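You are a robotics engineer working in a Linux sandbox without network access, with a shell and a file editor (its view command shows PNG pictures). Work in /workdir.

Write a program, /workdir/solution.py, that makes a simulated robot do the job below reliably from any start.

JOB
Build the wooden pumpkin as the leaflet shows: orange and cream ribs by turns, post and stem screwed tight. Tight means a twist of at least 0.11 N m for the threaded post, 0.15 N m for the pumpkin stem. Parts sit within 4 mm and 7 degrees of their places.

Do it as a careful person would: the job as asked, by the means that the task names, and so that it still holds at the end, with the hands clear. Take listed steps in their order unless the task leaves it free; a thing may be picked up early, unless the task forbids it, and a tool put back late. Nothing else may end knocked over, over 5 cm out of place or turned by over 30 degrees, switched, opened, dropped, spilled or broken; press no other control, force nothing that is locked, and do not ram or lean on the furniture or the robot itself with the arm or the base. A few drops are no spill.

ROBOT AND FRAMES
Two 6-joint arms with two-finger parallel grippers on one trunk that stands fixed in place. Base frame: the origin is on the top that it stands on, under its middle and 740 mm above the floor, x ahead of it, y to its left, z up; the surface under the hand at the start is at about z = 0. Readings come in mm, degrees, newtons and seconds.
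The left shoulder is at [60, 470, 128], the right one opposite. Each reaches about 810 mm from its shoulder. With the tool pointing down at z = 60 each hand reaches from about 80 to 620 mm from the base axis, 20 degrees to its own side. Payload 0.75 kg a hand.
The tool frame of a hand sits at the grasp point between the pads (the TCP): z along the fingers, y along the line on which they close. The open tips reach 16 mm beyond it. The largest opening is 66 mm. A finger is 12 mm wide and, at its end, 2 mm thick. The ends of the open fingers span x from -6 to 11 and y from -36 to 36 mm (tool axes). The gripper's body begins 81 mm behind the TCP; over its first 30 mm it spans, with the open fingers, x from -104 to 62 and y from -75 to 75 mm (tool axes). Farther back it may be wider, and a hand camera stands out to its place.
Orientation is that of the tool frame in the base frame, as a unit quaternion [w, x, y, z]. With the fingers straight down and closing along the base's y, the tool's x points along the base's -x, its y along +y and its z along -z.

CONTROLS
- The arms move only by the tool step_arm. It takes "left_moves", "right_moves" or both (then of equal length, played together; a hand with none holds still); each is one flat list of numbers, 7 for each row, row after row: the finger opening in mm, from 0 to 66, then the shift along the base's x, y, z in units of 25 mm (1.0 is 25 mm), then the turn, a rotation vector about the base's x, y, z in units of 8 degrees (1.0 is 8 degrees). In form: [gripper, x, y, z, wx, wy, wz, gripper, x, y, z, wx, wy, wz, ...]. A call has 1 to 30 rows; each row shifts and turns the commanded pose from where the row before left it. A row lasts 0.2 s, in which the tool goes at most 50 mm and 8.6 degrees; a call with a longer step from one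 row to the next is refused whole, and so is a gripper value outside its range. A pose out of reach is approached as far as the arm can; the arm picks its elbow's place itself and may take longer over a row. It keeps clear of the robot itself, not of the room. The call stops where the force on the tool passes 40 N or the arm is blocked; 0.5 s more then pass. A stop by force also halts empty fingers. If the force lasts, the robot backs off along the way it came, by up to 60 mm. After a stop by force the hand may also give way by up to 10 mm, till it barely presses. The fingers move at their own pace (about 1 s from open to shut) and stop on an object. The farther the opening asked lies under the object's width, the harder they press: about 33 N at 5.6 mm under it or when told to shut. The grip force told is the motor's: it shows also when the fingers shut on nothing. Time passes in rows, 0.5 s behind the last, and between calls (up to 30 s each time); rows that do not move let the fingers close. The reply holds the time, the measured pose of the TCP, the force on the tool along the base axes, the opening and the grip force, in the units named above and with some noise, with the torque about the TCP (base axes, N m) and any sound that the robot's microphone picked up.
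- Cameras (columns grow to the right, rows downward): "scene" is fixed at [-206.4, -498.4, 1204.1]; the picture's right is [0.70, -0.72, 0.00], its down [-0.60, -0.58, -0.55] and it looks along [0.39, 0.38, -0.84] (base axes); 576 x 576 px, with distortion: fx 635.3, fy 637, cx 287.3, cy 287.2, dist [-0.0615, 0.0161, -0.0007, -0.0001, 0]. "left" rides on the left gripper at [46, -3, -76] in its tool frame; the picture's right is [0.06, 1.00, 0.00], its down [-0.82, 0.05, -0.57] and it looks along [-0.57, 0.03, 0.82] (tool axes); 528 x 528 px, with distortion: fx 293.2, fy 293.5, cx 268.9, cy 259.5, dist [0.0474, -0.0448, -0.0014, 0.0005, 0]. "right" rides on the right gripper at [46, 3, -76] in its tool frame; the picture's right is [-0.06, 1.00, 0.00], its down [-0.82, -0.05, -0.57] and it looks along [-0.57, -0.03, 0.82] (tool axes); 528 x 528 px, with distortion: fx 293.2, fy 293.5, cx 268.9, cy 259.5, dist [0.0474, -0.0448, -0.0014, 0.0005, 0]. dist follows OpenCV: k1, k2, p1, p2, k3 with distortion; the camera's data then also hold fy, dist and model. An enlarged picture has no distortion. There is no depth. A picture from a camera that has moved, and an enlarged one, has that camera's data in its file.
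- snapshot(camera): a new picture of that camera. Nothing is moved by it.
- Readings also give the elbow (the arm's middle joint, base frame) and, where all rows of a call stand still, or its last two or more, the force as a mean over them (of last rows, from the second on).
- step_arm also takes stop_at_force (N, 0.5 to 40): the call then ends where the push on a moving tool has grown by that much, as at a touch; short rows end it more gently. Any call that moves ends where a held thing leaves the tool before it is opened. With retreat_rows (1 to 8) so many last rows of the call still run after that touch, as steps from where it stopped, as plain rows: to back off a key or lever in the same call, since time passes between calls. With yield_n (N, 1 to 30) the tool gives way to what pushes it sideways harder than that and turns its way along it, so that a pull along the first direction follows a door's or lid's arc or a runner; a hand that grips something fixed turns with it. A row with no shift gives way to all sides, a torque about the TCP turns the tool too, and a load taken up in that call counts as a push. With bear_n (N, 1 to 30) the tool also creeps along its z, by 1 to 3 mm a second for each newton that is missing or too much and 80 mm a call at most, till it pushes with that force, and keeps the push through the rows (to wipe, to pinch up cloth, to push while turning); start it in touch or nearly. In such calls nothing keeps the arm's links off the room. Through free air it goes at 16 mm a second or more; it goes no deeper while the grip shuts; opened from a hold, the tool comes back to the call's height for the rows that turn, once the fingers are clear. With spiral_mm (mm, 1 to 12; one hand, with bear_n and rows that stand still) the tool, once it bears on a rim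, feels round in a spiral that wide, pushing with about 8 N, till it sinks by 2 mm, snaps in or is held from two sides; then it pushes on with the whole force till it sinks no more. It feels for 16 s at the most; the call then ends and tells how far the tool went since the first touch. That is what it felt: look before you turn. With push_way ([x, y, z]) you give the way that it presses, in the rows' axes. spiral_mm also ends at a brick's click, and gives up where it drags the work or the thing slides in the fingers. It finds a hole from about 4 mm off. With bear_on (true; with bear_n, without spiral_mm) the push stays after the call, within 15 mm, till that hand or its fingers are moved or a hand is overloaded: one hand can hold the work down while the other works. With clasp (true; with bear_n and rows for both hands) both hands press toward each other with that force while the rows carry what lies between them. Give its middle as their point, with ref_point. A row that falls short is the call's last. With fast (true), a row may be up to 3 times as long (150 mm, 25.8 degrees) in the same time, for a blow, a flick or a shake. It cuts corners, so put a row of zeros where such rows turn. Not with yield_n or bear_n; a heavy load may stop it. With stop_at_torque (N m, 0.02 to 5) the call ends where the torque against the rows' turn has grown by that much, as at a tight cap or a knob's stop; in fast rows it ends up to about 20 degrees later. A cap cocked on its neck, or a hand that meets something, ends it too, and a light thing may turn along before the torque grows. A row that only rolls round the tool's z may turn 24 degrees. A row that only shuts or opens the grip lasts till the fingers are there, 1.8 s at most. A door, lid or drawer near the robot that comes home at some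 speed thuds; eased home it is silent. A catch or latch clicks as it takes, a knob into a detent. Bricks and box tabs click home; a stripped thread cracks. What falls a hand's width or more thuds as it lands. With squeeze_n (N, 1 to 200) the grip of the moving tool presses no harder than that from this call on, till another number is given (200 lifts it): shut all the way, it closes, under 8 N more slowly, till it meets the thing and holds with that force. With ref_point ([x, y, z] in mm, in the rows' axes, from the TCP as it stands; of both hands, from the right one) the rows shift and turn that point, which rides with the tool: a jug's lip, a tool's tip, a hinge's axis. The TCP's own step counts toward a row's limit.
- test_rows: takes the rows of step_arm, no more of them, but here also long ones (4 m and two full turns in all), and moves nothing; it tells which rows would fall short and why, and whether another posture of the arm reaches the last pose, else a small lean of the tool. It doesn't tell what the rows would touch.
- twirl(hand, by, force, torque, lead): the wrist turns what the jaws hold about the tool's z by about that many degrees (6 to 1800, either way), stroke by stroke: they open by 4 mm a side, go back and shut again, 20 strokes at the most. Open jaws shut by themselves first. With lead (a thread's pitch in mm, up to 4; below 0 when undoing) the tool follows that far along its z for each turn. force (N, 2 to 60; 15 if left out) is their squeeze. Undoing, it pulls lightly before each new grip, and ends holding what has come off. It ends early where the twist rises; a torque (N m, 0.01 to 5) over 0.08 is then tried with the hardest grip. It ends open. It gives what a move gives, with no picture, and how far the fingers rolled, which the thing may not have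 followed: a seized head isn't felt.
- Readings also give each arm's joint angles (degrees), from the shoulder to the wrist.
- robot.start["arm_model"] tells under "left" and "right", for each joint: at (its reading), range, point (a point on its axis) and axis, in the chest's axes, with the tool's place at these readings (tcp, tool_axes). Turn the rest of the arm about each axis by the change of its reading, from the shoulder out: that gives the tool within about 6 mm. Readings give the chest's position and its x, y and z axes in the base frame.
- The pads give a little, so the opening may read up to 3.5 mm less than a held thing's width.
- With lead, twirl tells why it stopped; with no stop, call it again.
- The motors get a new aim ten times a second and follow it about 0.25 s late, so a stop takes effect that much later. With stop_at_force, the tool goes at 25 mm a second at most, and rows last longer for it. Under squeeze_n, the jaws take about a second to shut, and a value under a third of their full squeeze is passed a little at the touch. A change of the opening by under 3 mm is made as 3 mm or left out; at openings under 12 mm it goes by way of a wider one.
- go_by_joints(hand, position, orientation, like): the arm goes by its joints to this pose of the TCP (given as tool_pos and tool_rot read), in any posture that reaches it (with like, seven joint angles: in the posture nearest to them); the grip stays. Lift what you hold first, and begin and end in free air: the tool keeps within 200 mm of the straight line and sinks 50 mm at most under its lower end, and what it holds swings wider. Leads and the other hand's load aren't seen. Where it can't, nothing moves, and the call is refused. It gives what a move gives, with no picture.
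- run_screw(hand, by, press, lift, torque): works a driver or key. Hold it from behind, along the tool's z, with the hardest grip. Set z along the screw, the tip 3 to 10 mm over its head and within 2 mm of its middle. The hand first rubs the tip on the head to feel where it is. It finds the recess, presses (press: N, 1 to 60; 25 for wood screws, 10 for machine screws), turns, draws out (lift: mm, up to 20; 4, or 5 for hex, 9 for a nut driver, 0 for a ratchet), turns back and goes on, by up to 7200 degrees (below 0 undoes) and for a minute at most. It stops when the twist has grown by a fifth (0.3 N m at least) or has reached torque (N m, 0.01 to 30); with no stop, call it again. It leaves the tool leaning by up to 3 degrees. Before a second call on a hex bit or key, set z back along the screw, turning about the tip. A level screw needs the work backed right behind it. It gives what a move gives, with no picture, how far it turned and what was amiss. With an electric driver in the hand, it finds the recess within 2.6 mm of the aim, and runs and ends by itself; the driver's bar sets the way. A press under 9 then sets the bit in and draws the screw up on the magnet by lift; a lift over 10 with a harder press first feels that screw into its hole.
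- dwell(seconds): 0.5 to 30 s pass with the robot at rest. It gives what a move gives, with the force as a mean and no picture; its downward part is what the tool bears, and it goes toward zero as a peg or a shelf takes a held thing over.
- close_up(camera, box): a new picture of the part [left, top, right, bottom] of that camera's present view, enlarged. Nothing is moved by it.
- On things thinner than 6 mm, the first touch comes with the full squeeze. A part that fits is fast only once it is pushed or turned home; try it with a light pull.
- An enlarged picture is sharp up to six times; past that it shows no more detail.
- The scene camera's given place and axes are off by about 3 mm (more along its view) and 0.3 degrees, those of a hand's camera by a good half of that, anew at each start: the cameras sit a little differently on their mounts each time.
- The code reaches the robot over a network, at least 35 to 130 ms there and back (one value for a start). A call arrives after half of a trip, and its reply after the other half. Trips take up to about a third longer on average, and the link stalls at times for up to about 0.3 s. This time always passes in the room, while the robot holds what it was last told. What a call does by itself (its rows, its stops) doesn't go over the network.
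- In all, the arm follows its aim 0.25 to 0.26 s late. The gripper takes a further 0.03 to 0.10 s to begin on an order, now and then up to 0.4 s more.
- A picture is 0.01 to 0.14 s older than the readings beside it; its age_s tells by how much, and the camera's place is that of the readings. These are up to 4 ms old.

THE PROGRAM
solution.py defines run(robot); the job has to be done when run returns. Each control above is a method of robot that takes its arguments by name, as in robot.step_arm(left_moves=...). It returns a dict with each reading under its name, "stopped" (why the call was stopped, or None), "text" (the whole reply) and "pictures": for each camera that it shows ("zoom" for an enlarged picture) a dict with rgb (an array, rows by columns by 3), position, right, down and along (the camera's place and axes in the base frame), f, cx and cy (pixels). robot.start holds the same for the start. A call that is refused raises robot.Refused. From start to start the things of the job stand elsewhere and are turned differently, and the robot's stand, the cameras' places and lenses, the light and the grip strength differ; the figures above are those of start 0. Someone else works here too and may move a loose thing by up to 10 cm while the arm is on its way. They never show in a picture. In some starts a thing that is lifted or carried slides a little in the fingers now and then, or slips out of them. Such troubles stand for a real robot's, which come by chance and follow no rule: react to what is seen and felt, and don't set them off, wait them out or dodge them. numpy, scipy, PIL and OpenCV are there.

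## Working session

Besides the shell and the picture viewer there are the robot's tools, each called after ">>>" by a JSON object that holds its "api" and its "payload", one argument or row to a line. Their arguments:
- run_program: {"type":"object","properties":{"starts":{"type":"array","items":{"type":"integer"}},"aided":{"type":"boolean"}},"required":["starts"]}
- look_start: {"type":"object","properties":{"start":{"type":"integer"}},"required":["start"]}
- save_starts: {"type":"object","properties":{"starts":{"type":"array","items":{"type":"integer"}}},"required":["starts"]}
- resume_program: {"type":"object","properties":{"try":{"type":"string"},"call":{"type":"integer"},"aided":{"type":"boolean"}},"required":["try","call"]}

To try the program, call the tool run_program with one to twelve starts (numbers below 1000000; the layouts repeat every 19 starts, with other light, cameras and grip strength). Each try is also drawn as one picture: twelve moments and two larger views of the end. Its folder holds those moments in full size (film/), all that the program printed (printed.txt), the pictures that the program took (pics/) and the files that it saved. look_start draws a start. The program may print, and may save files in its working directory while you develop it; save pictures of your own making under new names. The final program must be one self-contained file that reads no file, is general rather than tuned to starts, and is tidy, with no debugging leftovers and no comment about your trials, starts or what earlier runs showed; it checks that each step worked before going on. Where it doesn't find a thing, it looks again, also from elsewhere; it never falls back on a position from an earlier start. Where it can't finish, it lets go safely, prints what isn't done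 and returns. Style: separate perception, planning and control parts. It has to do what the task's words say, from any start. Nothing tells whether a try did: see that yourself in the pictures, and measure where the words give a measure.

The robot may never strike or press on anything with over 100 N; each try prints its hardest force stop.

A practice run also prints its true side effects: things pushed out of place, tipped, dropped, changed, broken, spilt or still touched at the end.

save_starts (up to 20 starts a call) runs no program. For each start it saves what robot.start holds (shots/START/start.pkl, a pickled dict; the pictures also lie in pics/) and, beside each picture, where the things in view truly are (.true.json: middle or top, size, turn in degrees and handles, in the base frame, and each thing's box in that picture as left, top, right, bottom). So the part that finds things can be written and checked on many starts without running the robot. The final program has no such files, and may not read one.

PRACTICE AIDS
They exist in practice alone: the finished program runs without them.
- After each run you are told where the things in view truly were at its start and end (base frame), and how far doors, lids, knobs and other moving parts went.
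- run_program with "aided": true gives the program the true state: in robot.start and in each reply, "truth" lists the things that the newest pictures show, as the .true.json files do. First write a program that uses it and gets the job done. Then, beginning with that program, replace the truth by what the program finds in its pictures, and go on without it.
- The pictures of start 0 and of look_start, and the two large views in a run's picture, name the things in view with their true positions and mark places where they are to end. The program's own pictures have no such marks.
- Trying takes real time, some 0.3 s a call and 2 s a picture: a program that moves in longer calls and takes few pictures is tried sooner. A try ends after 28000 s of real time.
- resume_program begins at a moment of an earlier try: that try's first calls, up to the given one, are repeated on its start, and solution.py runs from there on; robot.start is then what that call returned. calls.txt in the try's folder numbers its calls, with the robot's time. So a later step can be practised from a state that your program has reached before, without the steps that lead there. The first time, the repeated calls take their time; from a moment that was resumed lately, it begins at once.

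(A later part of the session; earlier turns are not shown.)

```bash
cd /workdir && cat src/m_job.py src/z_run.py src/k_cell.py src/j_eyes.py
```

```text
# =====================================================================================
# The job
# =====================================================================================

RIB_SEATS = [turn(z=45 * slot) @ shift(SLOT_RADIUS) for slot in range(8)]
LEAF_SEATS = [turn(z=180 * slot) @ shift(LEAF_RADIUS, 0, CROWN_HEIGHT) for slot in range(2)]
STEM_SEAT = shift(z=CROWN_SEAT + CROWN_HEIGHT)


def same_place(one, other):
    return length(one[:3, 3] - other[:3, 3]) < 5


class Job(Hands):
    """The leaflet's steps. Each goes on from the state that it finds, so it can be tried again."""
    TRIES = 5
    CROWN_LEAD, CROWN_TOLERANCE = 4.0, 4.5

    def __init__(self, robot):
        super().__init__(robot)
        self.shares = {}

    def steps(self):
        ribs = sorted(self.world.ribs, key=lambda rib: rib.material != "orange")
        return [("finding the parts", self.survey), ("the post", self.fit_post),
                *((f"{rib.name} {count % 4 + 1}", partial(self.fit_rib, rib)) for count, rib in enumerate(ribs)),
                ("the crown", self.fit_crown), ("the stem", self.fit_stem),
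                *((f"leaf {count + 1}", partial(self.fit_leaf, leaf)) for count, leaf in enumerate(self.world.leaves)),
                ("the last look", self.review)]

    def fit_post(self):
        world = self.world
        if world.post not in world.mounted:
            self.mount(world.post, world.base, [np.eye(4)])
        self.screw_down(world.post, world.base, POST_TWIST)

    def share_seats(self):
        """Give each rib the seat that is easiest to reach, the colours by turns."""
        world = self.world

        def cost(rib, seat):
            if rib in world.mounted:
                return 0 if same_place(seat, world.mounted[rib]) else 1000
            return min(self.planner.direct(rib, [world.base.world() @ seat]).cost, 100)

        costs = np.array([[cost(rib, seat) for seat in RIB_SEATS] for rib in world.ribs])
        orange = np.array([rib.material == "orange" for rib in world.ribs])
        options = [costs + 10000 * (orange[:, None] != (np.arange(8) % 2 == parity)) for parity in (0, 1)]
        best = min(options, key=lambda option: option[linear_sum_assignment(option)].sum())
        return {rib: RIB_SEATS[slot] for rib, slot in zip(world.ribs, linear_sum_assignment(best)[1])}

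    def fit_rib(self, rib):
        self.shares = self.shares or self.share_seats()
        self.mount(rib, self.world.base, [self.shares[rib]])

    def fit_crown(self):
        """Set the crown with its slots in line with two orange ribs, but a little ahead: the stem drags it along."""
        world = self.world
        seats = [turn(z=bearing(world.mounted[rib][:3, 3]) + self.CROWN_LEAD) @ shift(z=CROWN_SEAT)
                 for rib in world.ribs if rib.material == "orange"]
        self.mount(world.crown, world.post, [inverse(upright(world.post.frame.local, 0)) @ seat for seat in seats])

    def crown_bearing(self):
        """How many degrees the cameras show the crown's slots to be out of line with the orange ribs."""
        world = self.world
        self.gauge(world.crown, world.post, world.mounted[world.crown], loose=[world.crown])
        orange = next(world.mounted[rib] for rib in world.ribs if rib.material == "orange")
        return wrap(bearing((inverse(world.base.world() @ orange) @ world.crown.world())[:3, 0]), 90)

    def fit_stem(self):
        """Screw the stem on. If that turns the crown out of line, set the crown further ahead and tighten again."""
        world = self.world
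        if world.stem not in world.mounted:
            self.mount(world.stem, world.post, [STEM_SEAT])
        for _ in range(3):
            before = self.crown_bearing()
            self.screw_down(world.stem, world.post, STEM_TWIST)
            after = self.crown_bearing()
            if abs(after) < self.CROWN_TOLERANCE:
                return
            self.swivel(world.crown, np.clip((before - after) / 2, 0, self.CROWN_LEAD) - after)
        raise Trouble("the crown does not stay in line with the orange ribs")

    def fit_leaf(self, leaf):
        world = self.world
        taken = [world.mounted[other] for other in world.leaves if other in world.mounted]
        self.mount(leaf, world.crown, [seat for seat in LEAF_SEATS if not any(same_place(seat, other) for other in taken)])

    def review(self):
        """Take the hands away and see that the pumpkin stands as it was built."""
        for arm in self.arms:
            self.park(arm)
        if not self.eyes.confirm(self.eyes.scene, self.world.base, [self.world.base.world()]):
            raise Trouble("the pumpkin does not show as it was built")

    def recover(self):
        """Take the hands away and find out how things stand."""
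        self.shares = {}
        for action in (self.withdraw, self.park):
            for arm in self.arms:
                succeeds(action, arm)
        succeeds(self.take_stock)

    def persist(self, step):
        """Do a step, starting over where it goes wrong; say whether it got done."""
        for _ in range(self.TRIES):
            if succeeds(step):
                return True
            self.recover()
        return False

    def give_up(self):
        """Let go safely of what is held, and take the hands away."""
        for arm in self.arms:
            if arm.part and arm.part.holder and not succeeds(self.put_back, arm):
                succeeds(self.withdraw, arm)
            if arm.part:
                succeeds(self.set_down, arm)
            succeeds(self.park, arm)


def succeeds(action, *arguments):
    try:
        action(*arguments)
    except Trouble as trouble:
        print(f"Trouble: {trouble}.")
        return False
    return True


def run(robot):
    job = Job(robot)
    steps = job.steps()
    while steps and job.persist(steps[0][1]):
        steps.pop(0)
    if steps:
        job.give_up()
        print("Not done: " + ", ".join(name for name, _ in steps) + ".")
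    else:
        print("The pumpkin is built.")
# =====================================================================================
# Control: the two arms among the things
# =====================================================================================

class Cell:
    """Moves the arms clear of all things and of each other, and takes them where they can see."""
    LOOKOUTS = (230, 130), (430, 130), (430, 380), (210, 330)

    def __init__(self, robot):
        self.arms = [Arm(robot, side) for side in ("left", "right")]
        self.world = World([arm.chain.shoulder for arm in self.arms])
        self.eyes = Eyes(robot, self.world, self.arms)
        self.parks = {arm: parking_postures(arm.chain, self.eyes.scene.lens.eye()) for arm in self.arms}
        self.random = np.random.default_rng(0)

    def other(self, arm):
        return self.arms[1 - self.arms.index(arm)]

    def space(self, arm, others=None):
        load = carry(arm.in_hand(), arm.part.kind.points) if arm.part else np.zeros((0, 3))
        return Space(arm.chain, arm.gap, self.world.bodies(without=[arm.part]),
                     self.other(arm).balls() if others is None else others, load)

    def go(self, arm, goal):
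        """Take an arm to a posture if there is a clear way; say whether there is."""
        arm.fall_in_step()
        if travel_length(goal - arm.joints) < 15:
            return True
        space = self.space(arm)
        path = space.path(arm.joints, goal, self.random)
        if path is not None:
            arm.fix = np.eye(4)
            arm.follow(path, space.clearance(path))
        return path is not None

    def park(self, arm, choice=0):
        """Take an arm up and out to its side."""
        if not any(self.go(arm, goal) for goal in np.roll(self.parks[arm], -choice, 0)):
            raise Trouble(f"the {arm.side} arm finds no clear way")

    def travel(self, arm, goal):
        """Take an arm to a posture. The other one, if it is empty, makes way."""
        other = self.other(arm)
        if other.part or gaps(arm_balls(arm.chain, goal, arm.gap), other.balls()) > Space.MARGIN:
            if self.go(arm, goal):
                return
        if not other.part:
            self.park(other)
            if self.go(arm, goal):
                return
        raise Trouble(f"the {arm.side} arm finds no clear way")

    def vantages(self, arm, points, near, others=None, facing=None, distances=(180, 230, 300)):
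        """Postures from which the arm's camera sees the points, best first.

        They should be `near` a posture, clear of the balls `others`, and look a way that `facing` rates highly.
        """
        target, mount = points.mean(0), arm.calibration.mount
        joints, tools = viewpoints(arm.chain, mount, target, distances, (20, 35, 50, 65, 80))
        room = self.space(arm, others).clearance(joints) if len(joints) else np.zeros(0)
        joints, eyes = joints[room > 25], (tools @ mount)[room > 25, :3, 3]
        blockers = Blockers(self.world.bodies(), self.other(arm).balls())
        scores = np.array([1 - blockers.hide(points, eye).mean() for eye in eyes]) * (230 / length(eyes - target)) ** 0.5
        if facing is not None:
            scores *= 0.3 + facing(unit(target - eyes))
        return joints[np.argsort(travel_length(joints - near) / 4000 + strain(arm.chain, joints) / 30 - scores)]

    def survey(self):
        """Find the things on the table, and learn how the arms and cameras truly stand."""
        for arm in self.arms:
            self.park(arm)
        self.eyes.note_leaflet()
        self.search_by_scene()
        if self.world.base in self.world.missing:
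            raise Trouble("the base is not to be seen")
        for arm in self.arms:
            self.calibrate(arm)
        if not self.eyes.aim_scene():
            raise Trouble("the base is not where it was")
        self.take_stock()

    def calibrate(self, arm, wanted=6):
        """Look at the base in postures that differ much."""
        base = self.world.base
        joints, tools = viewpoints(arm.chain, arm.calibration.mount, base.world()[:3, 3], (240, 290),
                                   (45, 60, 75), (-60, 0, 60))
        good = (self.space(arm).clearance(joints) > 35) & (arm.chain.room(joints) > 8)
        joints, steepness = joints[good], -(tools @ arm.calibration.mount)[good, 2, 2]
        merits, apart = steepness - length(joints[:, 3:]) / 1000, np.full(len(joints), np.inf)
        arm.calibration.sightings.clear()
        for _ in range(2 * wanted):
            goal = joints[np.argmax(merits)]
            self.travel(arm, goal)
            if self.eyes.sight_base(arm) and len(arm.calibration.sightings) == wanted:
                return self.park(arm)
            merits = apart = np.minimum(apart, length((joints - goal) * [2, 2, 2, 1, 1.5, 0.6]))
        raise Trouble(f"the {arm.side} hand's camera does not show the base")

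    def take_stock(self):
        """See that the things on the table are still where they were, and look for those that are not."""
        world, eyes = self.world, self.eyes
        for thing in world.standing():
            if thing not in world.missing and eyes.in_sight(thing) and not eyes.confirm(eyes.scene, thing, [thing.world()]):
                world.lose(thing)
        self.search_by_scene()
        self.search_by_hands()

    def search_by_scene(self):
        """Look for missing things with the scene camera, and with the arms out of its way in several postures."""
        for choice in range(3):
            if self.world.missing:
                for arm in self.arms:
                    self.park(arm, choice)
                self.eyes.find(self.eyes.scene)

    def search_by_hands(self):
        for (x, y), arm in itertools.product(self.LOOKOUTS, self.arms):
            if self.world.missing and not arm.part:
                middle = np.array([x, y * arm.chain.outward])
                for joints in self.vantages(arm, ground_spots(middle, (80, 80), 40), arm.joints, distances=(340, 400),
                                            facing=lambda ways: ways[:, 2] ** 4)[:1]:
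                    arm.grip(OPEN)
                    self.travel(arm, joints)
                    self.eyes.find(self.eyes.cameras[arm], (middle, (190, 190)))


# =====================================================================================
# Perception: keeping the world in line with what the cameras show
# =====================================================================================

class Camera:
    """The scene camera, or the one on an arm."""

    def __init__(self, robot, name, arm=None):
        picture = robot.start["pictures"][name]
        self.robot, self.name = robot, name
        self.frame = arm.eye if arm else Frame(picture_pose(picture))
        self.lens = View(picture, self.frame, np.zeros(3) if arm else None)

    def faces(self, point):
        return self.lens.contains(self.lens.project(point))

    def view(self, points=None, margin=12.0):
        """A new picture: the whole one, or an enlarged one of these points."""
        if points is None:
            picture = self.robot.snapshot(camera=self.name)["pictures"][self.name]
        else:
            size = self.lens.size[0]
            pixels = np.clip(self.lens.project(points), 0, size)
            half = np.ptp(pixels, axis=0).max() / 2 + margin * self.lens.scale(points.mean(0))
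            half = np.clip(half, size / 12, size / 2 - 1)
            middle = np.clip((pixels.min(0) + pixels.max(0)) / 2, half, size - half)
            box = np.r_[middle - half, middle + half].tolist()
            picture = self.robot.close_up(camera=self.name, box=box)["pictures"]["zoom"]
        return View(picture, self.frame, self.lens.table_colour)


class Eyes:
    """Finds things and measures their poses, and with them those of the hands."""
    HAND_SLACK = (1.5, 1.5, 1.5, 0.5, 0.5, 0.5)
    SCENE_SLACK = (0.5, 0.5, 2, 0.1, 0.1, 0.05)
    PAD_SLACK = (3, 1, 3, 1, 4, 1)
    SEATED_SLACK = (0.3, 0.3, 0.5, 1, 1, 1)
    LOOSE_SLACK = (4, 4, 4, 5, 5, 5)
    TABLE = (330, 0), (330, 560)

    def __init__(self, robot, world, arms):
        self.world, self.arms = world, arms
        self.scene = Camera(robot, "scene")
        self.cameras = {arm: Camera(robot, arm.side, arm) for arm in arms}

    def balls(self):
        return np.concatenate([arm.balls() for arm in self.arms])

    def holder(self, thing):
        return next((arm for arm in self.arms if arm.pads is thing.frame.parent), None)

    def fit(self, views, things, reach=4.0, loose=()):
        """Fit things, the hands that hold or see them and the scene camera to the views."""
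        slacks = {}
        for thing in things:
            holder, spin = self.holder(thing), np.array([1, 1, 1, 1, 1, not thing.kind.round])
            if holder:
                slacks.update({holder.pads: self.PAD_SLACK, holder.tool: self.HAND_SLACK})
            elif thing in loose:
                slacks[thing.frame] = self.LOOSE_SLACK * spin
            elif thing.frame.parent:
                thing.frame.local = upright(thing.frame.local)
                slacks[thing.frame] = self.SEATED_SLACK * spin
            else:
                steep = np.abs(thing.world()[2, :3]) > 0.9
                slacks[thing.frame] = np.r_[reach * ~steep, 2 * reach * steep]
        for view in views:
            if view.frame.parent:
                slacks[view.frame.parent] = self.HAND_SLACK
            elif len(views) > 1:
                slacks[view.frame] = self.SCENE_SLACK
        fit = Fit(views, [body for thing in things for body in thing.bodies], slacks,
                  Blockers(self.world.bodies(), self.balls()), reach)
        for arm in self.arms:
            arm.keep_fit()
        return fit

    def undo(self, fit):
        fit.undo()
        for arm in self.arms:
            arm.keep_fit()

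    def searcher(self, view, thing):
        """A search for a thing, with what it bears, where the view shows nothing else that is known."""
        group = self.world.group(thing)
        others = self.world.bodies(without=group)
        return Search(view, thing.frame, [member.body for member in group], view.covered(others, self.balls()),
                      view.covered([body for body in others if body.material]))

    def search(self, view, thing, area):
        """Scores and poses of a thing on the table, best first."""
        step, rests = np.clip(thing.body.shape.radius / 5, 4, 12), thing.kind.rests
        if len(self.world.group(thing)) > 1:
            rests = spun(rests[0], 12)
        return self.searcher(view, thing).on_ground(rests, ground_spots(*area, step), step) or [(0.0, None)]

    def in_sight(self, thing):
        """Whether the scene camera should see most of a thing and what it bears."""
        group = self.world.group(thing)
        points = np.concatenate([thinned(member.points(), 20) for member in group])
        return Blockers(self.world.bodies(without=group), self.balls()).hide(points, self.scene.lens.eye()).mean() < 0.3

    def measure(self, view, thing):
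        """Fit a thing on the table, with what it bears, to a view. Tells how well it shows there, up to 1."""
        group = self.world.group(thing)
        fit = self.fit([view], group, reach=9)
        if thing.kind.slots and len(group) == 1 and fit.support(thing.body, rims=True) < 0.5:
            by = slot_bearing(view, thing.world(), *thing.kind.slots)
            thing.frame.put(thing.world() @ turn(z=wrap(by, 360 / thing.kind.slots[2])))
            fit = self.fit([view], group, reach=3)
        rims = [fit.support(thing.body, rims=True)] if thing.kind.slots and len(group) == 1 else []
        return np.mean([fit.support(member.body) for member in group] + rims)

    def confirm(self, camera, thing, places):
        """Put a thing at that one of some poses close together which shows best; say whether any shows."""
        group, results = self.world.group(thing), []
        starts = [member.frame.local for member in group]
        thing.frame.put(places[0])
        view = camera.view(np.concatenate([member.points() for member in group]), margin=25)
        for place in places:
            thing.frame.put(place)
            results.append((self.measure(view, thing), [member.frame.local for member in group]))
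            for member, start in zip(group, starts):
                member.frame.local = start
        support, found = max(results, key=first)
        if support > 0.45:
            for member, local in zip(group, found):
                member.frame.local = local
        return support > 0.45

    def at_home(self, camera, part):
        """Put a part back in its holder if it shows there; say whether it does."""
        last = part.world()
        part.frame.parent, part.frame.local = part.holder.frame, part.home
        fit = self.fit([camera.view(np.r_[part.points(), part.holder.points()])], self.world.group(part.holder))
        shows = fit.support(part.body) > 0.55
        if not shows:
            self.undo(fit)
            part.frame.parent, part.frame.local = None, last
        return shows

    def find(self, camera, area=TABLE):
        """Look for the missing things in one picture. Those that show best are taken first."""
        view, missing = camera.view(), self.world.missing
        scores = {thing: self.search(view, thing, area)[0][0] + thing.body.shape.radius / 200 for thing in missing}
        for thing in sorted(missing, key=lambda thing: (thing.holder is None, scores[thing]), reverse=True):
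            if thing.holder and thing.holder not in missing and self.at_home(camera, thing):
                missing.remove(thing)
                continue
            found = self.search(view, thing, area)
            best, middle = found[0][0], thing.body.shape.middle
            if best > 0.2:
                missing.remove(thing)
                places = [place for score, place in found if score > 0.7 * best
                          and length(carry(place, middle) - carry(found[0][1], middle)) < 30]
                if not self.confirm(camera, thing, distinct(places)):
                    missing.append(thing)

    def note_leaflet(self):
        view = self.scene.view()
        outline = find_leaflet(view, view.covered(balls=self.balls()))
        if outline is not None:
            self.world.add_leaflet(outline)

    def sight_base(self, arm):
        """Calibrate an arm by where the base shows its camera to be; say whether the base shows."""
        camera, base = self.cameras[arm], self.world.base
        view = camera.view()
        if not camera.lens.table_colour.any():
            view.table_colour = camera.lens.table_colour = view.find_table_colour()
        view.frame = Frame(arm.eye.world())
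        search = Search(view, base.frame, [base.body], view.covered(balls=self.balls()))
        _, place = polish([search], base.world(), (16, 16, 0, 0, 0, 0))
        place = place @ turn(z=wrap(slot_bearing(view, place, *BASE_KIND.slots), 45))
        view.frame.put(base.world() @ inverse(place) @ view.frame.world())
        blockers = Blockers(self.world.bodies(), placed(self.balls(), view.frame.world() @ inverse(arm.eye.world())))
        for reach in (10, 3):
            fit = Fit([view], base.bodies, {view.frame: (25, 25, 25, 6, 6, 6)}, blockers, reach)
        if min(fit.support(base.body), fit.support(base.body, rims=True)) < 0.55:
            return False
        arm.calibration.learn(arm.read, view.frame.world(), np.linalg.inv(fit.information))
        arm.refresh()
        return True

    def aim_scene(self):
        """Correct the scene camera by the base; say whether the base still shows where it was."""
        base = self.world.base
        view = self.scene.view(base.points(), margin=30)
        fit = Fit([view], base.bodies, {view.frame: (3, 3, 5, 0.3, 0.3, 0.3)},
                  Blockers(self.world.bodies(), self.balls()), reach=12)
        shows = max(fit.support(base.body), fit.support(base.body, rims=True)) > 0.5
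        if not shows:
            fit.undo()
        return shows

    def look_at(self, arm, part):
        """Measure a part, and what it stands in, from the arm's camera; say whether it shows where it should."""
        carrier = self.world.carrier(part)
        things, points = self.world.group(carrier), np.r_[part.points(), carrier.points()]
        loose = [part] if tilt(part.world()) > 3 and part is carrier else []
        views = [camera.view(points) for camera in [self.cameras[arm]] + [self.scene] * len(loose)]
        for reach in (4, 9):
            fit = self.fit(views, things, reach, loose)
            if fit.support(part.body, view=views[0]) > 0.55 - 0.01 * reach:
                return True
            self.undo(fit)
        return False

    def gauge(self, part, onto, target, loose=()):
        """Measure a part against the thing that takes it, near the point `target`, with all the cameras."""
        things = list(dict.fromkeys([part, *self.world.group(self.world.carrier(onto))]))
        points = np.r_[part.points(), target + 45 * np.r_[np.eye(3)[:2], -np.eye(3)[:2]]]
        views = [camera.view(points) for camera in (self.scene, *self.cameras.values()) if camera.faces(target)]
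        fit = self.fit(views, things, 5, loose)
        if fit.support(part.body) < 0.7 and self.holder(part):
            support, pads = fit.support(part.body), self.holder(part).pads
            before = pads.local
            self.trace_slip(views, part)
            fit = self.fit(views, things, 5)
            if fit.support(part.body) < support:
                pads.local = before
                fit = self.fit(views, things, 2)
        return fit

    def trace_slip(self, views, part):
        """Search for how a held part has slid and turned between the pads."""
        pads, pivot = self.holder(part).pads, inverse(part.frame.local)
        searches = [self.searcher(view, part) for view in views]
        starts = [pads.world() @ turn(y=angle) @ part.frame.local for angle in (0, -15, 15)]
        _, place = max((polish(searches, start, (4, 0, 4, 0, 5, 0), pivot) for start in starts), key=first)
        pads.put(place @ pivot)
```

```bash
cd /workdir && cat src/i_control.py src/f_world.py
```

```text
# =====================================================================================
# Control
# =====================================================================================

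class Trouble(Exception):
    """A step did not work."""


class Arm:
    """Moves one arm. Poses and postures are true ones; the joints' play is taken up ahead of each move."""
    USUAL_PLAY = np.array([0.25, 0.5, 0.3, 0.05, 0.05, 0.2])
    SAG = np.array([0, 0.14, 0.13, 0.5, 0.5, 0])
    SHIFTS = np.mgrid[-1:1.01:0.2, -1:1.01:0.2, -1:1.01:0.2].reshape(3, -1).T
    ROWS, ROW_MM, ROW_DEGREES = 30, 34.0, 7.0

    def __init__(self, robot, side):
        self.robot, self.side, start = robot, side, robot.start
        self.nominal = Chain(start["arm_model"][side], np.array(start["chest position"]))
        mount = inverse(self._read_pose(start)) @ picture_pose(start["pictures"][side])
        self.calibration = Calibration(self.nominal, mount)
        self.chain, self.tool, self.fix = self.calibration.chain, Frame(np.eye(4)), np.eye(4)
        self.pads, self.eye = Frame(np.eye(4), self.tool), Frame(np.eye(4), self.tool)
        self.part = self.grasp = None
        self.opening, self.most_play = OPEN, self.USUAL_PLAY
        self._note(start)
        self._rebase()

    def _read_pose(self, reply):
        w, x, y, z = reply[f"{self.side}_tool_rot"]
        return pose(Rotation.from_quat([x, y, z, w]).as_matrix(), reply[f"{self.side}_tool_pos"])

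    def _note(self, reply):
        self.gap, self.force = reply[f"{self.side}_opening"], np.array(reply[f"{self.side}_ft_force"])
        self.read = self.nominal.solve(self._read_pose(reply))
        self.refresh()

    def _rebase(self):
        """Guess the robot's command, which was set anew, from the readings."""
        self.command, self.in_step = self.read - self.SAG * self.chain.loads(self.read), False
        self.wanted, self.play, self.owed = self.read, np.zeros(6), np.zeros(6)

    def fall_in_step(self):
        """Make the guessed command the robot's own, so that single joints can be moved alone. Needs free air."""
        if not self.in_step:
            self._rebase()
            tool = self.nominal.tool(self.command)
            try:
                self._note(self.robot.go_by_joints(
                    hand=self.side, position=tool[:3, 3].tolist(), like=np.insert(self.command, 2, 0).tolist(),
                    orientation=np.roll(Rotation.from_matrix(tool[:3, :3]).as_quat(), 1).tolist()))
                self.in_step = True
            except self.robot.Refused:
                pass

    def refresh(self):
        self.joints = self.calibration.true(self.read)
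        self.tool.local, self.eye.local = self.fix @ self.chain.tool(self.joints), self.calibration.mount

    def keep_fit(self):
        """Keep what a fit has found of the tool's pose, for the moves nearby."""
        self.fix = self.tool.local @ inverse(self.chain.tool(self.joints))

    def balls(self):
        balls = arm_balls(self.chain, self.joints, self.gap)
        return placed(balls, self.fix)

    def follow(self, path, room=None, pace=1.0):
        """Go through a dense row of postures, slowly at its ends and where there is little room."""
        tools = self.chain.tool(path)
        turns = Rotation.from_matrix(tools[1:, :3, :3] @ np.swapaxes(tools[:-1, :3, :3], 1, 2)).magnitude() / DEG
        steps = np.maximum(length(np.diff(tools[:, :3, 3], axis=0)), turns * self.ROW_MM / self.ROW_DEGREES) + 1e-6
        gone = np.cumsum(steps) - steps / 2
        speeds = np.minimum(pace * self.ROW_MM, 4 + 0.6 * np.minimum(gone, steps.sum() - gone))
        if room is not None:
            speeds = np.minimum(speeds, np.maximum(6, 1.1 * minimum_filter1d(room, 15)[1:]))
        times = np.r_[0, np.cumsum(steps / speeds)]
        moments = np.linspace(0, times[-1], int(times[-1]) + 2)[1:]
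        postures = self.calibration.read(np.array([np.interp(moments, times, joint) for joint in path.T]).T)
        self.ease()
        for group in np.array_split(postures, 1 + len(postures) // self.ROWS):
            self._play([self._row(posture) for posture in group] + [self._row(group[-1])])

    def _row(self, wanted):
        play = np.clip(self.play + 6 * (wanted - self.wanted), -self.most_play, self.most_play)
        command = self.command + wanted - self.wanted + play - self.play
        self.wanted, self.play = wanted, play
        return self._row_to(command)

    def _row_to(self, command):
        before, after = self.nominal.tool([self.command, command])
        self.command = command
        spin = Rotation.from_matrix(after[:3, :3] @ before[:3, :3].T).as_rotvec() / DEG
        return [self.opening, *(after[:3, 3] - before[:3, 3]) / 25, *spin / 8]

    def _play(self, rows):
        try:
            reply = self.robot.step_arm(**{f"{self.side}_moves": [float(value) for row in rows for value in row]})
        except self.robot.Refused as refusal:
            self._rebase()
            raise Trouble(f"the {self.side} arm refused a move: {refusal}") from None
        self._note(reply)
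        short = any("out of reach" in key for key in reply)
        if reply["stopped"] or short:
            self._rebase()
        if self.part and not self.holding():
            raise Trouble(f"the {self.part.name} slipped out of the {self.side} hand")
        if reply["stopped"] or short:
            raise Trouble(f"the {self.side} arm stopped: {reply['stopped'] or 'out of reach'}")
        return reply

    def holding(self):
        return self.gap > self.grasp.width - max(3.5, 0.3 * self.grasp.width)

    def grip(self, opening):
        if opening != self.opening:
            self.opening = opening
            self._play([[opening, 0, 0, 0, 0, 0, 0]])

    def take(self, part, grasp):
        """Shut the fingers on a part, which rides on the hand from then on."""
        self.grip(0.0)
        self.grasp = grasp
        if not self.holding() or self.gap > grasp.width + 3:
            self.grip(opening_for(grasp))
            raise Trouble(f"the {self.side} hand missed the {part.name}")
        self.part, self.pads.local = part, np.eye(4)
        part.frame.parent, part.frame.local = self.pads, inverse(grasp.place)

    def let_go(self):
        self.part = None
        self.grip(opening_for(self.grasp))

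    def in_hand(self):
        """The pose of the held part in the tool frame."""
        return self.pads.local @ self.part.frame.local

    def held_grasp(self):
        return self.grasp._replace(place=inverse(self.in_hand()))

    def slide(self, place, pace=0.4):
        """Take the tool straight to a pose."""
        path = straight(self.chain, self.chain.tool(self.joints), inverse(self.fix) @ place)
        if self.chain.room(path).min() < min(self.chain.room(path[0]), -2.5) or np.abs(np.diff(path, axis=0)).max() > 20:
            raise Trouble(f"the {self.side} arm can't go straight there")
        self.follow(path, pace=pace)

    def _joint_slopes(self):
        """How far the commanded joints turn for each mm that the command shifts."""
        start = self.nominal.tool(self.command)
        return self.nominal.solve(np.array([shift(*way) @ start for way in np.eye(3)])) - self.command

    def _point_slopes(self, point):
        """How far a point of the tool goes for each degree of each joint."""
        links = self.chain.links(self.joints)
        return np.cross(self.chain.axes(links), carry(links[5], point) - links[:, :3, 3]) * DEG

    def _shift_command(self, by):
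        self.command = self.nominal.solve(shift(*by) @ self.nominal.tool(self.command))
        self._play([[self.opening, *by / 25, 0, 0, 0], [self.opening] + [0] * 6])
        self.wanted = self.read

    def creep(self, step, point=(0, 0, 0), free=False):
        """Shift a point of the tool by a few mm, by that shift of the command which gets it there despite the play.

        What a blocked tool fails to do is owed, and makes it press. In `free` air the step tells how large the play is.
        """
        joint_slopes, point_slopes, by = self._joint_slopes(), self._point_slopes(point), np.array(step, float)
        for span in (10, 2):
            shifts = by + span * self.SHIFTS
            strains = self.play + shifts @ joint_slopes
            moves = strains - np.clip(strains, -self.most_play, self.most_play)
            best = np.argmin(length(moves @ point_slopes - step) ** 2 + 0.004 * length(shifts - step) ** 2)
            by = shifts[best]
        before, swing = self.read, (strains[best] - moves[best] - self.play) / self.most_play
        self.play = strains[best] - moves[best]
        self._shift_command(by)
        short = moves[best] - (self.read - before)
        blocked = not free and (self.read - before) @ point_slopes @ step < 0.5 * length(step) ** 2
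        self.owed = (self.owed + short) * blocked
        if free:
            self.play = self.play / self.most_play
            self.most_play = np.clip(self.most_play + 0.5 * short * swing / (swing ** 2 + 2), 0.03, 1.0)
            self.play = self.play * self.most_play

    def overtravel(self):
        """How many mm lower the tool would be if nothing held it up."""
        return -self.owed @ self._point_slopes((0, 0, 0))[:, 2]

    def touch_down(self, most=6.0):
        """Go on along the fingers till their tips rest lightly on something."""
        for _ in range(int(most / 1.5)):
            self.creep(1.5 * self.tool.world()[:3, 2])
            if self.overtravel() > 2:
                break
        self.ease()

    def ease(self):
        """Take most of the pressure off."""
        by, strain = -0.5 * self.owed @ self._point_slopes((0, 0, 0)), self.play + self.owed
        self.owed, self.wanted = np.zeros(6), self.read
        if length(by) > 1.5:
            self.play = np.clip(strain + by @ self._joint_slopes(), -self.most_play, self.most_play)
            self._shift_command(by)

    def roll(self, to, step=20.0):
        """Turn the last joint alone to an angle. Gives the torque that it then bears, friction included."""
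        count = int(abs(to - self.command[5]) / step) + 1
        commands = [np.r_[self.command[:5], angle] for angle in np.linspace(self.command[5], to, count + 1)[1:]]
        reply = self._play([[self.opening, 0, 0, 0, *self._row_to(command)[4:]] for command in commands])
        return -self.tool.world()[:3, 2] @ reply[f"{self.side}_ft_torque"]

    def glide(self, goal, point=(0, 0, 0), within=0.6, stride=3.0, free=True):
        """Take a point of the tool to a goal nearby, in small steps that keep to the straight line."""
        start = carry(self.tool.world(), point)
        count = int(length(goal - start) / stride) + 1
        for part in [*np.arange(1, count) / count, *np.ones(6)]:
            miss = start + part * (goal - start) - carry(self.tool.world(), point)
            if part == 1 and length(miss * [1, 1, 0.5]) < within:
                return
            self.creep(miss * min(1, 1.5 * stride / length(miss)), point, free)

    def settle(self, place, point=(0, 0, 0), within=0.6):
        """Bring the tool to a pose nearby, most precisely at one of its points."""
        off = to_twist(inverse(self.tool.world()) @ place)
        if length(off[3:]) > 1.3 or length(off[:3]) > 12:
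            self.slide(place, pace=0.25)
        self.glide(carry(place, point), point, within, stride=6.0)


# =====================================================================================
# What is known of the table
# =====================================================================================

Grasp = namedtuple("Grasp", "place width cost")


def grasp(x, z, lean, width, cost=0.0, heading=0.0):
    """Both ways round of a grasp that closes along y and comes from above, leaning toward +x."""
    return [Grasp(turn(z=heading) @ shift(x, 0, z) @ turn(y=180 + lean) @ turn(z=flip), width,
                  cost + (min(abs(lean), 90) / 35) ** 2) for flip in (0, 180)]


def edge_grasps(x, z, across, width):
    """Grasps with the fingertips on the edges of a plate that lies flat; they close at an angle to its x."""
    return [Grasp(shift(x, 0, z) @ turn(y=-across) @ turn(x=side) @ turn(z=flip) @ shift(z=-14.5), width, 10.0)
            for side in (90, -90) for flip in (90, -90)]


def spun(rest, step=15):
    return [turn(z=angle) @ rest for angle in range(0, 360, step)]


class Kind:
    """What is known of a sort of thing.

    `rests` are the poses in which it stays on the table, and `slots` the radius, the mouths' heights and
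    the number of its slots.
    A part's `tip` goes in first, `depth` deep. A `round` part may be turned at will; it is screwed down the last bit.
    """

    def __init__(self, shapes, rests, grasps=(), tip=(0, 0, 0), depth=0.0, round=False, slots=None):
        self.shapes, self.rests, self.grasps, self.slots = shapes, rests, sum(grasps, []), slots
        self.tip, self.depth, self.round = np.array(tip, float), depth, round
        self.turns = spun(np.eye(4)) if round else [np.eye(4)]
        self.entry = depth - round * THREAD_TRAVEL
        points = np.concatenate([shape.points for shape in shapes])
        self.points = points[np.unique(np.round(points / 9), axis=0, return_index=True)[1]]


BASE_KIND = Kind([BASE, STUD], [shift(z=BASE_TOP)], slots=(SLOT_RADIUS, [0], 8))
PLATE_RESTS = spun(shift(z=3) @ turn(x=90), 12) + spun(shift(z=3) @ turn(x=-90), 12)
RIB_KIND = Kind([RIB], PLATE_RESTS, [
    *(grasp(-8, 117, lean, 6) for lean in (-30, -20, -10, 0, 10, 20, 30)),
    *(grasp(9, 108, lean, 6, 0.2) for lean in (10, 20, 30, 40, 50)),
    *(grasp(25, 86, lean, 6, 0.6) for lean in (40, 55, 70)),
    *(grasp(-28, 116, lean, 6, 1.0) for lean in (-45, -30, -15)),
    grasp(31, 58, 90, 6, 3.0), grasp(14, 17, 135, 6, 3.0), edge_grasps(29.7, 58, 0, 26.3), edge_grasps(21, 26, -27, 27)],
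    tip=(0, 0, -RIB_TENON), depth=RIB_TENON)
LEAF_KIND = Kind([LEAF], PLATE_RESTS, [
    *(grasp(20, 35, lean, 6) for lean in (-20, -10, 0, 10, 20)),
    *(grasp(27, 32, lean, 6, 0.3) for lean in (30, 45, 60)),
    grasp(33, 24, 90, 6, 2.0), grasp(0, 0, 180, 6, 3.0), edge_grasps(6.5, 10, -38, 12)],
    tip=(0, 0, -LEAF_TENON), depth=LEAF_TENON)
POST_KIND = Kind([POST, POST_STUD], spun(shift(z=10) @ turn(y=90), 10), [
    *(grasp(0, 114, lean, 20) for lean in (0, 10, 20, 30)),
    *(grasp(8, height, lean, 20, 1.0) for height in (45, 75) for lean in (60, 75, 90))],
    depth=STUD_HEIGHT, round=True)
STEM_KIND = Kind([STEM], [np.eye(4), *spun(shift(z=12.5) @ turn(y=96), 24)], [
    *(grasp(0, 25, lean, 23) for lean in (0, 10, 20, 30)),
    *(grasp(7, 14, lean, 24, 1.0) for lean in (60, 75, 90, 105))],
    depth=POST_HEIGHT - CROWN_SEAT - CROWN_HEIGHT, round=True)
CROWN_KIND = Kind([CROWN], [np.eye(4), shift(z=CROWN_HEIGHT) @ turn(x=180)], [
    grasp(8 * np.sin(lean * DEG), 13 + 8 * np.cos(lean * DEG), lean, 58, 0, heading)
    for heading in np.arange(0, 360, 11.25) for lean in (0, 15, 30, 45, 90, 180)],
    tip=(0, 0, CROWN_RECESS), depth=POST_HEIGHT - POST_WOOD, slots=(LEAF_RADIUS, [CROWN_HEIGHT, CROWN_RECESS], 2))


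class Thing:
    """A part, a holder or the base. Things that stand in another one, or are held, ride on its frame."""

    def __init__(self, name, kind, material, holder=None, along=0.0, height=0.0):
        self.name, self.kind, self.material = name, kind, material
        self.holder, self.home = holder, shift(0, along * HOLDER_PITCH, height)
        self.frame = Frame(self.home, holder and holder.frame)
        self.bodies = [Body(shape, self.frame, None if count else material) for count, shape in enumerate(kind.shapes)]
        self.body = self.bodies[0]

    def world(self):
        return self.frame.world()

    def points(self):
        return carry(self.world(), self.kind.points)


class World:
    """The things of the job, as far as they have been found, and the fixed obstacles."""

    def __init__(self, shoulders):
        self.base = Thing("base", BASE_KIND, "walnut")
        self.holders = long_rack, short_rack, block = [
            Thing(name, Kind([shape], spun(np.eye(4), 12)), "pine")
            for name, shape in (("long rack", LONG_RACK), ("short rack", SHORT_RACK), ("leaf block", LEAF_BLOCK))]
        self.ribs = [Thing(f"{colour} rib", RIB_KIND, colour, rack, start + k, HOLDER_TOP)
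                     for rack, start, colours in ((long_rack, -2, "orange orange cream cream"),
                                                  (short_rack, -1.5, "orange cream orange cream"))
                     for k, colour in enumerate(colours.split())]
        self.leaves = [Thing("leaf", LEAF_KIND, "green", block, along, HOLDER_TOP) for along in (-0.5, 0.5)]
        self.post = Thing("post", POST_KIND, "walnut", long_rack, 2, POST_FOOT)
        self.crown, self.stem = Thing("crown", CROWN_KIND, "green"), Thing("stem", STEM_KIND, "bark")
        self.things = [self.base, *self.holders, *self.ribs, *self.leaves, self.post, self.crown, self.stem]
        self.missing, self.mounted = self.standing(), {}
        pedestal = Lathe([(105, 0), (105, 20), (72, 30), (62, 150)], spacing=20, sides=12)
        self.fixtures = [Body(Lathe([(48, 0), (48, 70), (26, 90), (26, 900)], spacing=40, sides=12), Frame(np.eye(4))),
                         *(Body(pedestal, Frame(shift(x, y))) for x, y, _ in shoulders)]

    def add_leaflet(self, outline):
        self.fixtures.append(Body(Prism(outline, 0, LEAFLET_HEIGHT, spacing=40), Frame(np.eye(4)), "paper"))

    def standing(self):
        """The things that are neither held nor in another one."""
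        return [thing for thing in self.things if thing.frame.parent is None]

    def unmount(self, thing):
        thing.frame.attach(None)
        self.mounted.pop(thing, None)

    def lose(self, thing):
        self.unmount(thing)
        if thing not in self.missing:
            self.missing.append(thing)

    def group(self, thing):
        """A thing and all that rides on it."""
        return [thing] + [other for other in self.things if other is not thing and thing.frame in other.frame.chain()]

    def carrier(self, thing):
        """The thing that stands on the table and bears this one; else this one."""
        return next((other for other in self.things if other.frame is thing.frame.chain()[-1]), thing)

    def bodies(self, without=()):
        return self.fixtures + [body for thing in self.things for body in thing.bodies
                                if thing not in without and self.carrier(thing) not in self.missing]
```

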